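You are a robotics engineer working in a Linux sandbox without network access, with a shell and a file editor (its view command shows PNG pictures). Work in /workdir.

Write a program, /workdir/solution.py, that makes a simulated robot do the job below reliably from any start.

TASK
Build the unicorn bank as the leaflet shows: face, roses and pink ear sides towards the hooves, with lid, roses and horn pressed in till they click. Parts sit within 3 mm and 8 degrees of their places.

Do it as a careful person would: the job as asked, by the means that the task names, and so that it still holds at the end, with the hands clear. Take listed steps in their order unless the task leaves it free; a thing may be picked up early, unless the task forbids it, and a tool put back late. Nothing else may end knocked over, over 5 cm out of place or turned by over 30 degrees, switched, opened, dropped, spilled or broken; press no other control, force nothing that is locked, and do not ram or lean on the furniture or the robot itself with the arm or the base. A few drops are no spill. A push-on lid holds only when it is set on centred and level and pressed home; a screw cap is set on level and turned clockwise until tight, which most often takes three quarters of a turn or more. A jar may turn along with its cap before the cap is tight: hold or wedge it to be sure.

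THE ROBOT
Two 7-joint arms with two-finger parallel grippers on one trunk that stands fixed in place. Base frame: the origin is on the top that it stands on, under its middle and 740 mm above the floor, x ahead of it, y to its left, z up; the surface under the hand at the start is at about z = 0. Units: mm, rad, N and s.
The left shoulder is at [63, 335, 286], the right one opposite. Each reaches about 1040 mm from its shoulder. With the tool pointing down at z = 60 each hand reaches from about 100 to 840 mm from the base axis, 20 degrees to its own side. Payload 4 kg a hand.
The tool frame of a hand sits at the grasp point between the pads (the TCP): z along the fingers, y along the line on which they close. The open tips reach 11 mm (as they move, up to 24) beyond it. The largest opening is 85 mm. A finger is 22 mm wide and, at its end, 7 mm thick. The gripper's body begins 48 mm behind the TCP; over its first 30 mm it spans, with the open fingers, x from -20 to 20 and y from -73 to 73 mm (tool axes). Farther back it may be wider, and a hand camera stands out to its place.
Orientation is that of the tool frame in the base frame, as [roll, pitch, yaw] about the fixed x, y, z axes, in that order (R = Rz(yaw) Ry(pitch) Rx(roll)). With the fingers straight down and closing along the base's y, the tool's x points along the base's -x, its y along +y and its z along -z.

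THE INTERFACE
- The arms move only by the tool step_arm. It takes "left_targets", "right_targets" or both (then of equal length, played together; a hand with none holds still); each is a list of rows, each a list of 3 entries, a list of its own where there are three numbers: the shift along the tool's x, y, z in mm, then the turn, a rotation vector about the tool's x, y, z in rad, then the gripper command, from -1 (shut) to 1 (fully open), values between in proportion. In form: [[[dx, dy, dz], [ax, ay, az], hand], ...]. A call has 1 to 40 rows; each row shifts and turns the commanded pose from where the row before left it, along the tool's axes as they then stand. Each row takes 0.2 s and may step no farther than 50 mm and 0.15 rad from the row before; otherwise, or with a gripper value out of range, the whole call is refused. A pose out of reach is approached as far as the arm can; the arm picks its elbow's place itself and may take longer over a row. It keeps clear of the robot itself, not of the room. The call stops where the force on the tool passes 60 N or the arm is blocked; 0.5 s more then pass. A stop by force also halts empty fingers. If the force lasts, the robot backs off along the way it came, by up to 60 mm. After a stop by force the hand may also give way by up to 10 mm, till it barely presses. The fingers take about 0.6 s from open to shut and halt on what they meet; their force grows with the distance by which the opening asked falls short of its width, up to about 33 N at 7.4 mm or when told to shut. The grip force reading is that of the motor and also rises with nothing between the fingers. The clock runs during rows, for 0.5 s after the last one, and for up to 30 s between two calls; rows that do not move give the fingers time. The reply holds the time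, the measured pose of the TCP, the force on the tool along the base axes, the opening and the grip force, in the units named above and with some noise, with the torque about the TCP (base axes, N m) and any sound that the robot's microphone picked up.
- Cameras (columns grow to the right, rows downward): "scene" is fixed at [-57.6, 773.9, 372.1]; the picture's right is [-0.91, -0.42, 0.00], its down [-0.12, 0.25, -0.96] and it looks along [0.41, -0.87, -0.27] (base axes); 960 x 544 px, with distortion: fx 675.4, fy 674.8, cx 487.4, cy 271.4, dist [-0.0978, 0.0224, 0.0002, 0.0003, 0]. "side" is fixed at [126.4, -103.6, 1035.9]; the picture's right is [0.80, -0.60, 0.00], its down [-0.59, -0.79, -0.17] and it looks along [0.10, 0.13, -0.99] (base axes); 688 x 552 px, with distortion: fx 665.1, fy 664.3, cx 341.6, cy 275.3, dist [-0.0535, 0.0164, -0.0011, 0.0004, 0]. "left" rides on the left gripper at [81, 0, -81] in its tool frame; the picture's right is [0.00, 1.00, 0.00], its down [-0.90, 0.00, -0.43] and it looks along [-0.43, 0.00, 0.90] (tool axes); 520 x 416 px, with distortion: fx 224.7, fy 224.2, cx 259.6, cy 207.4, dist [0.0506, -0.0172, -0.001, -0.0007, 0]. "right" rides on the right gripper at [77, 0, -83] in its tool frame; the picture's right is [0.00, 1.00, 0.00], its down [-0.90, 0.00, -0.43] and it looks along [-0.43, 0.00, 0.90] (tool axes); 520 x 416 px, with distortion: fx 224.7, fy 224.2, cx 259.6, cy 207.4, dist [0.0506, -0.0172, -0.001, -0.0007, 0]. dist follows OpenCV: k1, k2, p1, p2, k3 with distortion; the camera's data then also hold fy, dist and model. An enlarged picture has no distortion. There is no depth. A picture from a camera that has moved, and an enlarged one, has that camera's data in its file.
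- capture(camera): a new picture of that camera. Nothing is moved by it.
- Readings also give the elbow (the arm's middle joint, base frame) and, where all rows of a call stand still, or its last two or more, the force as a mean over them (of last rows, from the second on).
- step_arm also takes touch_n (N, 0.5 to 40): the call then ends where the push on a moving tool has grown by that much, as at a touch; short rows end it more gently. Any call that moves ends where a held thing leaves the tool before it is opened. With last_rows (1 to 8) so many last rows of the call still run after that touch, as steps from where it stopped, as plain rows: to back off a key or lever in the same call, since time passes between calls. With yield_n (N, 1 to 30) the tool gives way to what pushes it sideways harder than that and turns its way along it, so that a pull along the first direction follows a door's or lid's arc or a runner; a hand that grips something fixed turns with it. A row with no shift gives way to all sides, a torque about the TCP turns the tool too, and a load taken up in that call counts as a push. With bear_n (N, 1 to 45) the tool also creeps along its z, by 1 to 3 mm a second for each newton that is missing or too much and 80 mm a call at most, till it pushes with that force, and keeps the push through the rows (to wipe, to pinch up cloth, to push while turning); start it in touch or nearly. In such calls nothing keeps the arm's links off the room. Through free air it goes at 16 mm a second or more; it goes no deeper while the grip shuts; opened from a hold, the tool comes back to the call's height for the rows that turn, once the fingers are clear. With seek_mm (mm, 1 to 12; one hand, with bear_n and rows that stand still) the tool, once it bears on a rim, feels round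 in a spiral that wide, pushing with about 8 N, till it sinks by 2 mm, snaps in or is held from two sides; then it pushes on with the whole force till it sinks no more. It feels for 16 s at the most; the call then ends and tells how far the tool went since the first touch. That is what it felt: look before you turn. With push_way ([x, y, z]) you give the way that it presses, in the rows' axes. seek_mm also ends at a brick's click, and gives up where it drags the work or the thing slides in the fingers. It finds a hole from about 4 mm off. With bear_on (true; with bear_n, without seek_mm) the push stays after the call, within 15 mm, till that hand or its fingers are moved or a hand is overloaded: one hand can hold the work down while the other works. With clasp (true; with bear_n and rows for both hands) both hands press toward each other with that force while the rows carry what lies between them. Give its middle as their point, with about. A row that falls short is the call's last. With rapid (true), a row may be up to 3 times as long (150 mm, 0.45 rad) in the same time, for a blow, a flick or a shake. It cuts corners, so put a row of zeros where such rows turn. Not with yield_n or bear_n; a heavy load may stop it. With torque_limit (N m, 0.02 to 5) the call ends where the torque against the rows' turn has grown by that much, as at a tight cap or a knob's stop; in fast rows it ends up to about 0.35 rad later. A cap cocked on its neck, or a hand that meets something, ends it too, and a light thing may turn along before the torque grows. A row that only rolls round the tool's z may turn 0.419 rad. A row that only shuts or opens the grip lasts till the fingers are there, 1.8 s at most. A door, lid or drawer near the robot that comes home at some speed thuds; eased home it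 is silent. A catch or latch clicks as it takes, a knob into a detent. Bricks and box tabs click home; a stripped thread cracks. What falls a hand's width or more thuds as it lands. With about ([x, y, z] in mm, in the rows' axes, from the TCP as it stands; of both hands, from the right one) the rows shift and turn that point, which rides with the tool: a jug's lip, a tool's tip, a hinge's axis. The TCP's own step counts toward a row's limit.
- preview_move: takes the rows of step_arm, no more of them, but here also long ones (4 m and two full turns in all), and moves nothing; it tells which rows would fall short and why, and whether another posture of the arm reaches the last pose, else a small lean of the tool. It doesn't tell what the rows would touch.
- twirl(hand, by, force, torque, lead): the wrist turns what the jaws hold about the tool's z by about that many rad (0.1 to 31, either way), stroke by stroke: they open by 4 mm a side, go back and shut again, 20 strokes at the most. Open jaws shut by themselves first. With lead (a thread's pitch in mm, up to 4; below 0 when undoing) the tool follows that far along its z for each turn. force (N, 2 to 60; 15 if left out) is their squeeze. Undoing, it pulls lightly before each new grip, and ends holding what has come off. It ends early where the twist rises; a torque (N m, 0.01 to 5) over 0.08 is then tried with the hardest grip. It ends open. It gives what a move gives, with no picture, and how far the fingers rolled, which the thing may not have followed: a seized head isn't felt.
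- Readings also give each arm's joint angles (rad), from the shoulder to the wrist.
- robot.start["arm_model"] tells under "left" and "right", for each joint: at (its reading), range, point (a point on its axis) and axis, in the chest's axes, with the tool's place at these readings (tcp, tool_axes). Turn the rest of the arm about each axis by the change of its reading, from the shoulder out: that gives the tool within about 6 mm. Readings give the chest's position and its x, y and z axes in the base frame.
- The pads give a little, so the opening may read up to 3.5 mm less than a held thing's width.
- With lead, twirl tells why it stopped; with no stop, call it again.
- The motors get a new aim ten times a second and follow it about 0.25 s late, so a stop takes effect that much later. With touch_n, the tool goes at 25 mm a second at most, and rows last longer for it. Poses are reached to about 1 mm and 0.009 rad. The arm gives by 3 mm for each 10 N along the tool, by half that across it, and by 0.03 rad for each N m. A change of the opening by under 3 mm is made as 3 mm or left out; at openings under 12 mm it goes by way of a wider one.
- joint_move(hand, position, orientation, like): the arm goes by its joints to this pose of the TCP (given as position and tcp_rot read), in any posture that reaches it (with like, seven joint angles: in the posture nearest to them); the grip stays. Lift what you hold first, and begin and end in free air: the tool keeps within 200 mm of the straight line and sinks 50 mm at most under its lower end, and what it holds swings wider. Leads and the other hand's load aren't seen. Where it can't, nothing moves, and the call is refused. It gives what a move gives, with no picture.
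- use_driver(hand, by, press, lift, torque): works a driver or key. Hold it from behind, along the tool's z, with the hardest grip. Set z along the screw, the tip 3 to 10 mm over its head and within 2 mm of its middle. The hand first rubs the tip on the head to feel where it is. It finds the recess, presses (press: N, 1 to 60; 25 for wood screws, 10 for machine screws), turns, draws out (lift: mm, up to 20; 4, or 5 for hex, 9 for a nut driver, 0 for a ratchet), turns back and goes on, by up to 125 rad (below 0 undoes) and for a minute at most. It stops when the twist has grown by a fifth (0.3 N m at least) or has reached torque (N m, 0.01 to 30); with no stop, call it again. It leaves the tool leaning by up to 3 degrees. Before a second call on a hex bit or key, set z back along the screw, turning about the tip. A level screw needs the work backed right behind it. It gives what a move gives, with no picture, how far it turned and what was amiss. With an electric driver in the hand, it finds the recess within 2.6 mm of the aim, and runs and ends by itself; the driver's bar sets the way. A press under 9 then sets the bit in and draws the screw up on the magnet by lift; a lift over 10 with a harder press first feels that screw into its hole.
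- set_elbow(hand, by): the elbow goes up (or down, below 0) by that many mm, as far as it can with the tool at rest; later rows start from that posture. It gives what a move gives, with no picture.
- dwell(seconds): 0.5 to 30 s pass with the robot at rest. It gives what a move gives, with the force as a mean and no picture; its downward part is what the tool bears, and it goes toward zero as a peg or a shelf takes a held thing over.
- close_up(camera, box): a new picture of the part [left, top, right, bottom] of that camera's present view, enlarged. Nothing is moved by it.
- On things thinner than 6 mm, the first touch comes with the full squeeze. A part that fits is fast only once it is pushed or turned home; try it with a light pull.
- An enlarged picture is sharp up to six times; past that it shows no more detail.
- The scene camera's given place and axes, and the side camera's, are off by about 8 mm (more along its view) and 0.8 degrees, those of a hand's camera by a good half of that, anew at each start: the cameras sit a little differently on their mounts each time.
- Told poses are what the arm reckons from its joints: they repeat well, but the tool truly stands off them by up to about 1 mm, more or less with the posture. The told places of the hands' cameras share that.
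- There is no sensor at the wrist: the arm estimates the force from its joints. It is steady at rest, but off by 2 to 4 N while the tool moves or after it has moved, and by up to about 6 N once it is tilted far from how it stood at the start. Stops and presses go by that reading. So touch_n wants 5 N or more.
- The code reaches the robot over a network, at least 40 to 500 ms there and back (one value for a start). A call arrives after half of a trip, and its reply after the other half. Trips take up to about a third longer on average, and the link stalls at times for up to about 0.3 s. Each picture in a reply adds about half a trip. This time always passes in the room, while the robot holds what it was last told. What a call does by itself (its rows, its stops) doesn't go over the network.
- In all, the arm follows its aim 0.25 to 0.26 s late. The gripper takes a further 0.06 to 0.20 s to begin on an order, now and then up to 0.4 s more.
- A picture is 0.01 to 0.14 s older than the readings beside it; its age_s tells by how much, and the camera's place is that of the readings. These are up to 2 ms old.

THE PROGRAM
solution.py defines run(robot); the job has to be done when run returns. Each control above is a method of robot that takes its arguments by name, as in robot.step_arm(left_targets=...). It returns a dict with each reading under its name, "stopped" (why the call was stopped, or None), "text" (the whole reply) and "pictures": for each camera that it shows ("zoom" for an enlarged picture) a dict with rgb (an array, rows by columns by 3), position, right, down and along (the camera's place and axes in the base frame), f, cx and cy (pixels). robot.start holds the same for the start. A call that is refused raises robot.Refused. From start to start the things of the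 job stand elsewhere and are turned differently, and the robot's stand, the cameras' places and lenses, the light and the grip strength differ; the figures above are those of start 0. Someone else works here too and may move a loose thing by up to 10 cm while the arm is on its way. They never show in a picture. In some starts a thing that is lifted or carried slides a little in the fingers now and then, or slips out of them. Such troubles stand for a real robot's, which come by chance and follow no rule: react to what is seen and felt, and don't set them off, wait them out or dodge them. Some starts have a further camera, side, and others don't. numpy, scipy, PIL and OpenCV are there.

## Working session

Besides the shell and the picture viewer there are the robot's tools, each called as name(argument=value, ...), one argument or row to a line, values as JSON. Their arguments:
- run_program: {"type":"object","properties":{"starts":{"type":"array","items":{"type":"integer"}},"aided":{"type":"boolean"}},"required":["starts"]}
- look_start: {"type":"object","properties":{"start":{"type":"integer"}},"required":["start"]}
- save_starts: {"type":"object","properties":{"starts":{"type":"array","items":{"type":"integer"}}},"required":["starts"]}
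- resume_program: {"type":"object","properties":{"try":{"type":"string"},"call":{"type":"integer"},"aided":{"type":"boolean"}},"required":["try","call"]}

Start 0 reads:
time: 0.0
left_position: [369.5, 71.1, 365.8]
left_tcp_rot: [-3.142, 0.002, 3.141]
left_wrist_force: [0.0, 0.0, 0.0]
left_torque: [0.0, 0.0, 0.0]
left_grip_width: 85.1
left_finger_force: 0.1
left_joint angles: [0.564, 0.222, -0.171, 1.421, 0.037, 1.501, 2.41]
left_elbow: [140.1, 286.2, 696.9]
right_position: [377.3, -262.0, 359.5]
right_tcp_rot: [3.14, 0.002, -3.14]
right_wrist_force: [0.0, 0.0, 0.0]
right_torque: [0.0, 0.0, 0.0]
right_grip_width: 85.1
right_finger_force: 0.0
right_joint angles: [2.093, -0.504, 1.292, 1.689, 0.483, 1.597, 2.321]
right_elbow: [166.9, -497.1, 657.0]
chest position: [-0.0, 0.1, 285.8]
chest axes: [[1.0, 0.0, 0.0], [0.0, 1.0, 0.0], [0.0, 0.0, 1.0]]
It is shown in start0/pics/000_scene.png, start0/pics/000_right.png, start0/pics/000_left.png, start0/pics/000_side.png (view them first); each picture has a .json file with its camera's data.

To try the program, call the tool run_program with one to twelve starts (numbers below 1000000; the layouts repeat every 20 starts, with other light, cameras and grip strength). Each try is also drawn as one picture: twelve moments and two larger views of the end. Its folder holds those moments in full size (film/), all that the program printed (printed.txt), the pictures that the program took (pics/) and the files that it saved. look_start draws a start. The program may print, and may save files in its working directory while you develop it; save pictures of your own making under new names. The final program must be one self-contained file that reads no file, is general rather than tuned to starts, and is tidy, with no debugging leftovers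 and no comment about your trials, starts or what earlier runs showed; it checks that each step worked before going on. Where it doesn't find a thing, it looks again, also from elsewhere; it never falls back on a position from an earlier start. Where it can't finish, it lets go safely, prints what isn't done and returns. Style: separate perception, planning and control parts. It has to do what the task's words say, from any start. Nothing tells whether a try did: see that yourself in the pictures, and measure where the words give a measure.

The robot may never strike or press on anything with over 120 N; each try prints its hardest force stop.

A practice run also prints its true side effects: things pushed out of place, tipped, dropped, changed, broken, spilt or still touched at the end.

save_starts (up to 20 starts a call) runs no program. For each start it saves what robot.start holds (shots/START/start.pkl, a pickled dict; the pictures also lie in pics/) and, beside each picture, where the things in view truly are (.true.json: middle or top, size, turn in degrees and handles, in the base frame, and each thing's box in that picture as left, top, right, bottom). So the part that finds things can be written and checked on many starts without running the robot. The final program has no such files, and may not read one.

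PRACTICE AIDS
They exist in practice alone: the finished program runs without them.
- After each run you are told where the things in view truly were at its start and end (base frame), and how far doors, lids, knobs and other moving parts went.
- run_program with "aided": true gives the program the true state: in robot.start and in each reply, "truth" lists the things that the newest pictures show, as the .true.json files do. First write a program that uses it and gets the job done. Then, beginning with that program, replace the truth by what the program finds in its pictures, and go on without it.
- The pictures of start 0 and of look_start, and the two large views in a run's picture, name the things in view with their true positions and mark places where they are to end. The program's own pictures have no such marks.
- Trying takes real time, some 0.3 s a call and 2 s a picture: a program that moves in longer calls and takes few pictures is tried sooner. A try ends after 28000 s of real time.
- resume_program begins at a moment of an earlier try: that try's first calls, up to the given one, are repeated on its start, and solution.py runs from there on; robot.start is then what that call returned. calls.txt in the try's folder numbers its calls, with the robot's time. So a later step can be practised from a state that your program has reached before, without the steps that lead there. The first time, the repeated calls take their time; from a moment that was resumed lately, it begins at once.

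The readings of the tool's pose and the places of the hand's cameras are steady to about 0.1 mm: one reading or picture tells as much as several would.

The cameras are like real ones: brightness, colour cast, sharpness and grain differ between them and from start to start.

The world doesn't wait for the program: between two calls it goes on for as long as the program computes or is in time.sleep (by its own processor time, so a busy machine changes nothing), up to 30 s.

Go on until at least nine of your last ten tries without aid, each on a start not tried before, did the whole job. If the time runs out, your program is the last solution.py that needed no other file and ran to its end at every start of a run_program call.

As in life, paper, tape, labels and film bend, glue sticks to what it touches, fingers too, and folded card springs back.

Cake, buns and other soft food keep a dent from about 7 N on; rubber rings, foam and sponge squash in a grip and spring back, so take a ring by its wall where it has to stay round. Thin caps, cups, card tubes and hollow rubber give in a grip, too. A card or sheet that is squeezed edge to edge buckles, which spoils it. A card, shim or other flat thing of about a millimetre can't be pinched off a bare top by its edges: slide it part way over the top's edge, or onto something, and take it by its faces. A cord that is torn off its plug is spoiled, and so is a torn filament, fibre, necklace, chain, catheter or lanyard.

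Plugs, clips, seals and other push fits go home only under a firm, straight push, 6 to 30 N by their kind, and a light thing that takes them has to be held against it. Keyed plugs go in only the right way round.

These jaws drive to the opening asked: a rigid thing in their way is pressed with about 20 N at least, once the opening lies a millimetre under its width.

```bash
cd /workdir; ls -laR . | head -60; cat start0/pics/*.json | head -150; nproc; free -g; python3 -c "import cv2, numpy, scipy; print(cv2.__version__, numpy.__version__, scipy.__version__)"
```

```text
.:
total 16
drwxr-xr-x  4 agent agent 4096 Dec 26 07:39 .
drwxr-xr-x 22 root  root  4096 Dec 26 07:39 ..
drwxr-xr-x  2 agent agent 4096 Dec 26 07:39 pics
drwxr-xr-x  3 agent agent 4096 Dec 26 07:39 start0

./pics:
total 8
drwxr-xr-x 2 agent agent 4096 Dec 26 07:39 .
drwxr-xr-x 4 agent agent 4096 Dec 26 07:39 ..

./start0:
total 12
drwxr-xr-x 3 agent agent 4096 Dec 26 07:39 .
drwxr-xr-x 4 agent agent 4096 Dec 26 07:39 ..
drwxr-xr-x 2 agent agent 4096 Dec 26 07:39 pics

./start0/pics:
total 1568
drwxr-xr-x 2 agent agent   4096 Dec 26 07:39 .
drwxr-xr-x 3 agent agent   4096 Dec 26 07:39 ..
-rw-r--r-- 1 agent agent    271 Jan  1  1970 000_left.json
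-rw-r--r-- 1 agent agent 267678 Jan  1  1970 000_left.png
-rw-r--r-- 1 agent agent    272 Jan  1  1970 000_right.json
-rw-r--r-- 1 agent agent 276178 Jan  1  1970 000_right.png
-rw-r--r-- 1 agent agent    273 Jan  1  1970 000_scene.json
-rw-r--r-- 1 agent agent 547984 Jan  1  1970 000_scene.png
-rw-r--r-- 1 agent agent    276 Jan  1  1970 000_side.json
-rw-r--r-- 1 agent agent 480080 Jan  1  1970 000_side.png
{"position": [289.0, 71.8, 447.2], "right": [0.0007, 1.0, 0.0001], "down": [0.9021, -0.0007, 0.4313], "along": [0.4313, -0.0002, -0.9021], "f": 224.7, "cx": 259.6, "cy": 207.4, "fy": 224.2, "dist": [0.0506, -0.0172, -0.001, -0.0007, 0], "model": "radial", "age_s": 0.044}{"position": [299.6, -262.9, 442.0], "right": [-0.0021, 1.0, 0.0017], "down": [0.9018, 0.0011, 0.4321], "along": [0.4321, 0.0025, -0.9018], "f": 224.7, "cx": 259.6, "cy": 207.4, "fy": 224.2, "dist": [0.0506, -0.0172, -0.001, -0.0007, 0], "model": "radial", "age_s": 0.023}{"position": [-57.6, 773.9, 372.1], "right": [-0.9052, -0.425, 0.0], "down": [-0.1152, 0.2454, -0.9626], "along": [0.4091, -0.8713, -0.2711], "f": 675.4, "cx": 487.4, "cy": 271.4, "fy": 674.8, "dist": [-0.0978, 0.0224, 0.0002, 0.0003, 0], "model": "radial", "age_s": 0.046}{"position": [126.4, -103.6, 1035.9], "right": [0.8017, -0.5977, 0.0], "down": [-0.5892, -0.7903, -0.1681], "along": [0.1005, 0.1348, -0.9858], "f": 665.1, "cx": 341.6, "cy": 275.3, "fy": 664.3, "dist": [-0.0535, 0.0164, -0.0011, 0.0004, 0], "model": "radial", "age_s": 0.041}2
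               total        used        free      shared  buff/cache   available
Mem:               3           0           3           0           0           3
Swap:              0           0           0
4.12.0 2.3.5 1.16.1
```

View /workdir/start0/pics/000_scene.png

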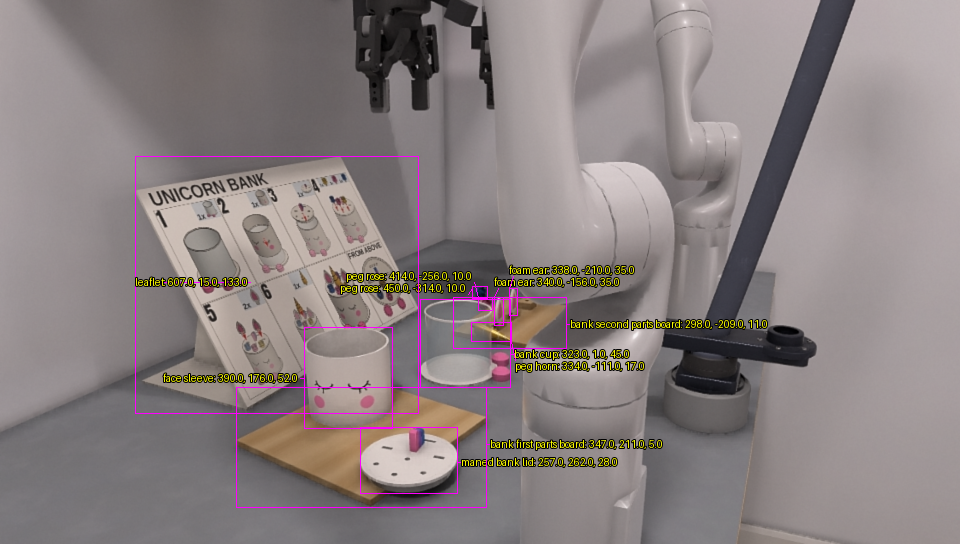

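View /workdir/start0/pics/000_right.png

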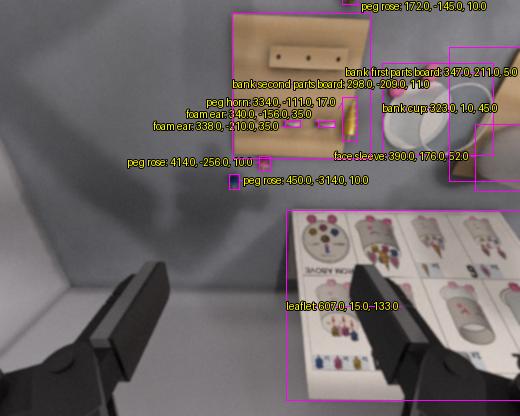

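View /workdir/start0/pics/000_left.png

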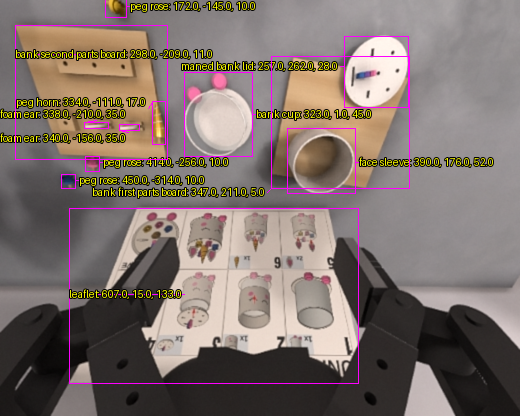

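View /workdir/start0/pics/000_side.png

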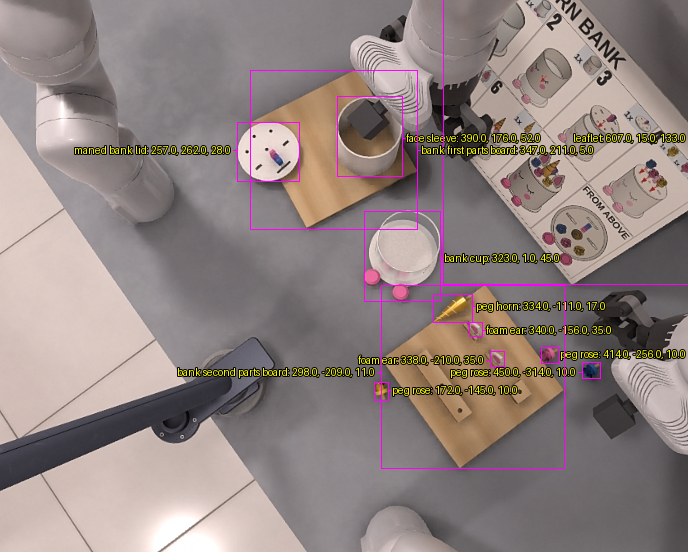

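save_starts(
  starts=[0,1,2,3,4,5,6,7,8,9,10,11,12,13,14,15,16,17,18,19],
)

```text
shots/0: start.pkl, pics/000_scene.true.json, pics/000_right.true.json, pics/000_left.true.json, pics/000_side.true.json
shots/1: start.pkl, pics/000_scene.true.json, pics/000_right.true.json, pics/000_left.true.json, pics/000_side.true.json
shots/2: start.pkl, pics/000_scene.true.json, pics/000_right.true.json, pics/000_left.true.json, pics/000_side.true.json
shots/3: start.pkl, pics/000_scene.true.json, pics/000_right.true.json, pics/000_left.true.json, pics/000_side.true.json
shots/4: start.pkl, pics/000_scene.true.json, pics/000_right.true.json, pics/000_left.true.json, pics/000_side.true.json
shots/5: start.pkl, pics/000_scene.true.json, pics/000_right.true.json, pics/000_left.true.json, pics/000_side.true.json
shots/6: start.pkl, pics/000_scene.true.json, pics/000_right.true.json, pics/000_left.true.json, pics/000_side.true.json
shots/7: start.pkl, pics/000_scene.true.json, pics/000_right.true.json, pics/000_left.true.json, pics/000_side.true.json
shots/8: start.pkl, pics/000_scene.true.json, pics/000_right.true.json, pics/000_left.true.json, pics/000_side.true.json
shots/9: start.pkl, pics/000_scene.true.json, pics/000_right.true.json, pics/000_left.true.json, pics/000_side.true.json
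shots/10: start.pkl, pics/000_scene.true.json, pics/000_right.true.json, pics/000_left.true.json, pics/000_side.true.json
shots/11: start.pkl, pics/000_scene.true.json, pics/000_right.true.json, pics/000_left.true.json, pics/000_side.true.json
shots/12: start.pkl, pics/000_scene.true.json, pics/000_right.true.json, pics/000_left.true.json, pics/000_side.true.json
shots/13: start.pkl, pics/000_scene.true.json, pics/000_right.true.json, pics/000_left.true.json, pics/000_side.true.json
shots/14: start.pkl, pics/000_scene.true.json, pics/000_right.true.json, pics/000_left.true.json, pics/000_side.true.json
shots/15: start.pkl, pics/000_scene.true.json, pics/000_right.true.json, pics/000_left.true.json, pics/000_side.true.json
shots/16: start.pkl, pics/000_scene.true.json, pics/000_right.true.json, pics/000_left.true.json, pics/000_side.true.json
shots/17: start.pkl, pics/000_scene.true.json, pics/000_right.true.json, pics/000_left.true.json, pics/000_side.true.json
shots/18: start.pkl, pics/000_scene.true.json, pics/000_right.true.json, pics/000_left.true.json, pics/000_side.true.json
shots/19: start.pkl, pics/000_scene.true.json, pics/000_right.true.json, pics/000_left.true.json, pics/000_side.true.json
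```

```bash
cd /workdir; ls -la shots/0 shots/0/pics; cat shots/0/pics/000_side.true.json; echo; python3 -c "
import pickle
d=pickle.load(open('shots/0/start.pkl','rb'))
for k,v in d.items():
    if k=='pictures':
        for c,p in v.items():
            print(c,{a:(b.shape if hasattr(b,'shape') and a=='rgb' else b) for a,b in p.items()})
    else: print(k,':',v)
"
```

```text
shots/0:
total 3928
drwxr-xr-x  3 agent agent    4096 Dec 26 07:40 .
drwxr-xr-x 22 agent agent    4096 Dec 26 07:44 ..
drwxr-xr-x  2 agent agent    4096 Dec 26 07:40 pics
-rw-r--r--  1 agent agent 4009421 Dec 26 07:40 start.pkl

shots/0/pics:
total 1580
drwxr-xr-x 2 agent agent   4096 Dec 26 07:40 .
drwxr-xr-x 3 agent agent   4096 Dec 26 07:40 ..
-rw-r--r-- 1 agent agent    271 Jan  1  1970 000_left.json
-rw-r--r-- 1 agent agent 257027 Jan  1  1970 000_left.png
-rw-r--r-- 1 agent agent   2028 Jan  1  1970 000_left.true.json
-rw-r--r-- 1 agent agent    272 Jan  1  1970 000_right.json
-rw-r--r-- 1 agent agent 269031 Jan  1  1970 000_right.png
-rw-r--r-- 1 agent agent   2005 Jan  1  1970 000_right.true.json
-rw-r--r-- 1 agent agent    273 Jan  1  1970 000_scene.json
-rw-r--r-- 1 agent agent 562706 Jan  1  1970 000_scene.png
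-rw-r--r-- 1 agent agent   2012 Jan  1  1970 000_scene.true.json
-rw-r--r-- 1 agent agent    276 Jan  1  1970 000_side.json
-rw-r--r-- 1 agent agent 482373 Jan  1  1970 000_side.png
-rw-r--r-- 1 agent agent   2038 Jan  1  1970 000_side.true.json
{"time_s": 0.0, "things": [{"name": "bank cup", "centre": [323.0, 1.0, 45.0], "size": [108.0, 124.0, 90.0], "yaw": -65.0, "tilt": 0, "foot_top_z": [0.0, 90.0], "box": [364, 211, 440, 301]}, {"name": "face sleeve", "centre": [390.0, 176.0, 52.0], "size": [98.0, 98.0, 85.0], "yaw": -155.0, "tilt": 0, "foot_top_z": [9.0, 94.0], "box": [337, 96, 402, 176]}, {"name": "foam ear", "centre": [340.0, -156.0, 35.0], "size": [25.0, 4.0, 51.0], "yaw": -92.0, "tilt": 0, "foot_top_z": [9.0, 60.0], "box": [469, 322, 482, 336]}, {"name": "foam ear", "centre": [338.0, -210.0, 35.0], "size": [25.0, 4.0, 51.0], "yaw": -92.0, "tilt": 0, "foot_top_z": [9.0, 60.0], "box": [490, 351, 504, 366]}, {"name": "maned bank lid", "centre": [257.0, 262.0, 28.0], "size": [98.0, 98.0, 38.0], "yaw": -174.0, "tilt": 0, "foot_top_z": [9.0, 47.0], "box": [237, 122, 299, 181]}, {"name": "peg rose", "centre": [450.0, -314.0, 10.0], "size": [22.0, 21.0, 27.0], "yaw": -97.0, "tilt": 86, "foot_top_z": [-2.0, 21.0], "box": [582, 362, 600, 378]}, {"name": "peg rose", "centre": [414.0, -256.0, 10.0], "size": [22.0, 21.0, 27.0], "yaw": -103.0, "tilt": 86, "foot_top_z": [-2.0, 21.0], "box": [541, 347, 559, 363]}, {"name": "peg rose", "centre": [172.0, -145.0, 10.0], "size": [22.0, 21.0, 27.0], "yaw": -14.0, "tilt": 85, "foot_top_z": [-7.0, 26.0], "box": [374, 382, 388, 400]}, {"name": "peg horn", "centre": [334.0, -111.0, 17.0], "size": [21.0, 21.0, 70.0], "yaw": 177.0, "tilt": 102, "foot_top_z": [0.0, 34.0], "box": [433, 294, 472, 322]}, {"name": "bank second parts board", "centre":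 [298.0, -209.0, 11.0], "size": [200.0, 200.0, 21.0], "yaw": -92.0, "tilt": 0, "foot_top_z": [0.0, 21.0], "box": [381, 285, 564, 468]}, {"name": "leaflet", "centre": [607.0, 15.0, 133.0], "size": [420.0, 193.0, 265.0], "yaw": -90.0, "tilt": 0, "foot_top_z": [0.0, 265.0], "box": [443, -7, 695, 284]}, {"name": "bank first parts board", "centre": [347.0, 211.0, 5.0], "size": [200.0, 200.0, 9.0], "yaw": -99.0, "tilt": 0, "foot_top_z": [0.0, 9.0], "box": [250, 70, 417, 229]}]}
stopped : None
text : time: 0.0
left_position: [369.5, 71.1, 365.8]
left_tcp_rot: [-3.142, 0.002, 3.141]
left_wrist_force: [0.0, 0.0, 0.0]
left_torque: [0.0, 0.0, 0.0]
left_grip_width: 85.1
left_finger_force: 0.1
left_joint angles: [0.564, 0.222, -0.171, 1.421, 0.037, 1.501, 2.41]
left_elbow: [140.1, 286.2, 696.9]
right_position: [377.3, -262.0, 359.5]
right_tcp_rot: [3.14, 0.002, -3.14]
right_wrist_force: [0.0, 0.0, 0.0]
right_torque: [0.0, 0.0, 0.0]
right_grip_width: 85.1
right_finger_force: 0.0
right_joint angles: [2.093, -0.504, 1.292, 1.689, 0.483, 1.597, 2.321]
right_elbow: [166.9, -497.1, 657.0]
chest position: [-0.0, 0.1, 285.8]
chest axes: [[1.0, 0.0, 0.0], [0.0, 1.0, 0.0], [0.0, 0.0, 1.0]]
time : 0.0
left_position : [369.5, 71.1, 365.8]
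left_tcp_rot : [-3.142, 0.002, 3.141]
left_wrist_force : [0.0, 0.0, 0.0]
left_torque : [0.0, 0.0, 0.0]
left_grip_width : 85.1
left_finger_force : 0.1
left_joint angles : [0.564, 0.222, -0.171, 1.421, 0.037, 1.501, 2.41]
left_elbow : [140.1, 286.2, 696.9]
right_position : [377.3, -262.0, 359.5]
right_tcp_rot : [3.14, 0.002, -3.14]
right_wrist_force : [0.0, 0.0, 0.0]
right_torque : [0.0, 0.0, 0.0]
right_grip_width : 85.1
right_finger_force : 0.0
right_joint angles : [2.093, -0.504, 1.292, 1.689, 0.483, 1.597, 2.321]
right_elbow : [166.9, -497.1, 657.0]
chest position : [-0.0, 0.1, 285.8]
chest axes : [[1.0, 0.0, 0.0], [0.0, 1.0, 0.0], [0.0, 0.0, 1.0]]
scene {'position': array([-57.6, 773.9, 372.1]), 'right': array([-0.9052, -0.425 ,  0.    ]), 'down': array([-0.1152,  0.2454, -0.9626]), 'along': array([ 0.4091, -0.8713, -0.2711]), 'f': 675.4, 'cx': 487.4, 'cy': 271.4, 'fy': 674.8, 'dist': array([-0.0978,  0.0224,  0.0002,  0.0003,  0.    ]), 'model': 'radial', 'age_s': 0.046, 'rgb': (544, 960, 3)}
right {'position': array([ 299.6, -262.9,  442. ]), 'right': array([-0.0021,  1.    ,  0.0017]), 'down': array([0.9018, 0.0011, 0.4321]), 'along': array([ 0.4321,  0.0025, -0.9018]), 'f': 224.7, 'cx': 259.6, 'cy': 207.4, 'fy': 224.2, 'dist': array([ 0.0506, -0.0172, -0.001 , -0.0007,  0.    ]), 'model': 'radial', 'age_s': 0.023, 'rgb': (416, 520, 3)}
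left {'position': array([289. ,  71.8, 447.2]), 'right': array([7.e-04, 1.e+00, 1.e-04]), 'down': array([ 9.021e-01, -7.000e-04,  4.313e-01]), 'along': array([ 4.313e-01, -2.000e-04, -9.021e-01]), 'f': 224.7, 'cx': 259.6, 'cy': 207.4, 'fy': 224.2, 'dist': array([ 0.0506, -0.0172, -0.001 , -0.0007,  0.    ]), 'model': 'radial', 'age_s': 0.044, 'rgb': (416, 520, 3)}
side {'position': array([ 126.4, -103.6, 1035.9]), 'right': array([ 0.8017, -0.5977,  0.    ]), 'down': array([-0.5892, -0.7903, -0.1681]), 'along': array([ 0.1005,  0.1348, -0.9858]), 'f': 665.1, 'cx': 341.6, 'cy': 275.3, 'fy': 664.3, 'dist': array([-0.0535,  0.0164, -0.0011,  0.0004,  0.    ]), 'model': 'radial', 'age_s': 0.041, 'rgb': (552, 688, 3)}
arm_model : {'left': {'at': [0.56339, 0.22166, -0.17017, 1.4207, 0.03735, 1.50098, 2.4103], 'range': [[-3.05433, 3.05433], [-2.19911, 2.19911], [-3.05433, 3.05433], [0.03491, 2.53073], [-3.05433, 3.05433], [-2.04204, 2.04204], [-3.05433, 3.05433]], 'point': [[60.0, 330.0, -128.3], [62.9, 334.5, 0.0], [105.4, 315.2, 205.3], [140.2, 285.8, 410.7], [290.7, 142.1, 396.7], [369.2, 71.3, 389.5], [369.2, 71.0, 222.0]], 'axis': [[0.0, 0.0, -1.0], [0.534, 0.8455, 0.0], [0.1859, -0.1174, 0.9755], [0.666, 0.745, -0.0372], [0.7421, -0.6668, -0.0684], [0.6684, 0.7438, 0.0001], [0.001, -0.0008, -1.0]], 'slides': [False, False, False, False, False, False, False], 'tcp': [369.4, 70.9, 80.0], 'tool_axes': [[-1.0, 0.0007, -0.001], [0.0007, 1.0, -0.0008], [0.001, -0.0008, -1.0]]}, 'right': {'at': [2.09195, -0.5044, 1.29224, 1.69, 0.48381, 1.5968, 2.32129], 'range': [[-3.05433, 3.05433], [-2.19911, 2.19911], [-3.05433, 3.05433], [0.03491, 2.53073], [-3.05433, 3.05433], [-2.04204, 2.04204], [-3.05433, 3.05433]], 'point': [[60.0, -330.0, -128.3], [64.7, -327.3, 0.0], [120.8, -412.3, 184.2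], [167.2, -496.7, 371.4], [304.8, -340.3, 380.1], [376.7, -262.5, 383.1], [376.9, -262.2, 215.6]], 'axis': [[0.0, 0.0, 1.0], [-0.8672, -0.4979, 0.0], [-0.2406, 0.4191, -0.8755], [-0.6576, 0.5931, 0.4646], [-0.6802, -0.7325, -0.0278], [-0.7327, 0.6805, -0.0005], [-0.0016, -0.0011, 1.0]], 'slides': [False, False, False, False, False, False, False], 'tcp': [377.1, -262.1, 73.6], 'tool_axes': [[-1.0, -0.0021, -0.0016], [-0.0021, 1.0, 0.0011], [0.0016, 0.0011, -1.0]]}}
```

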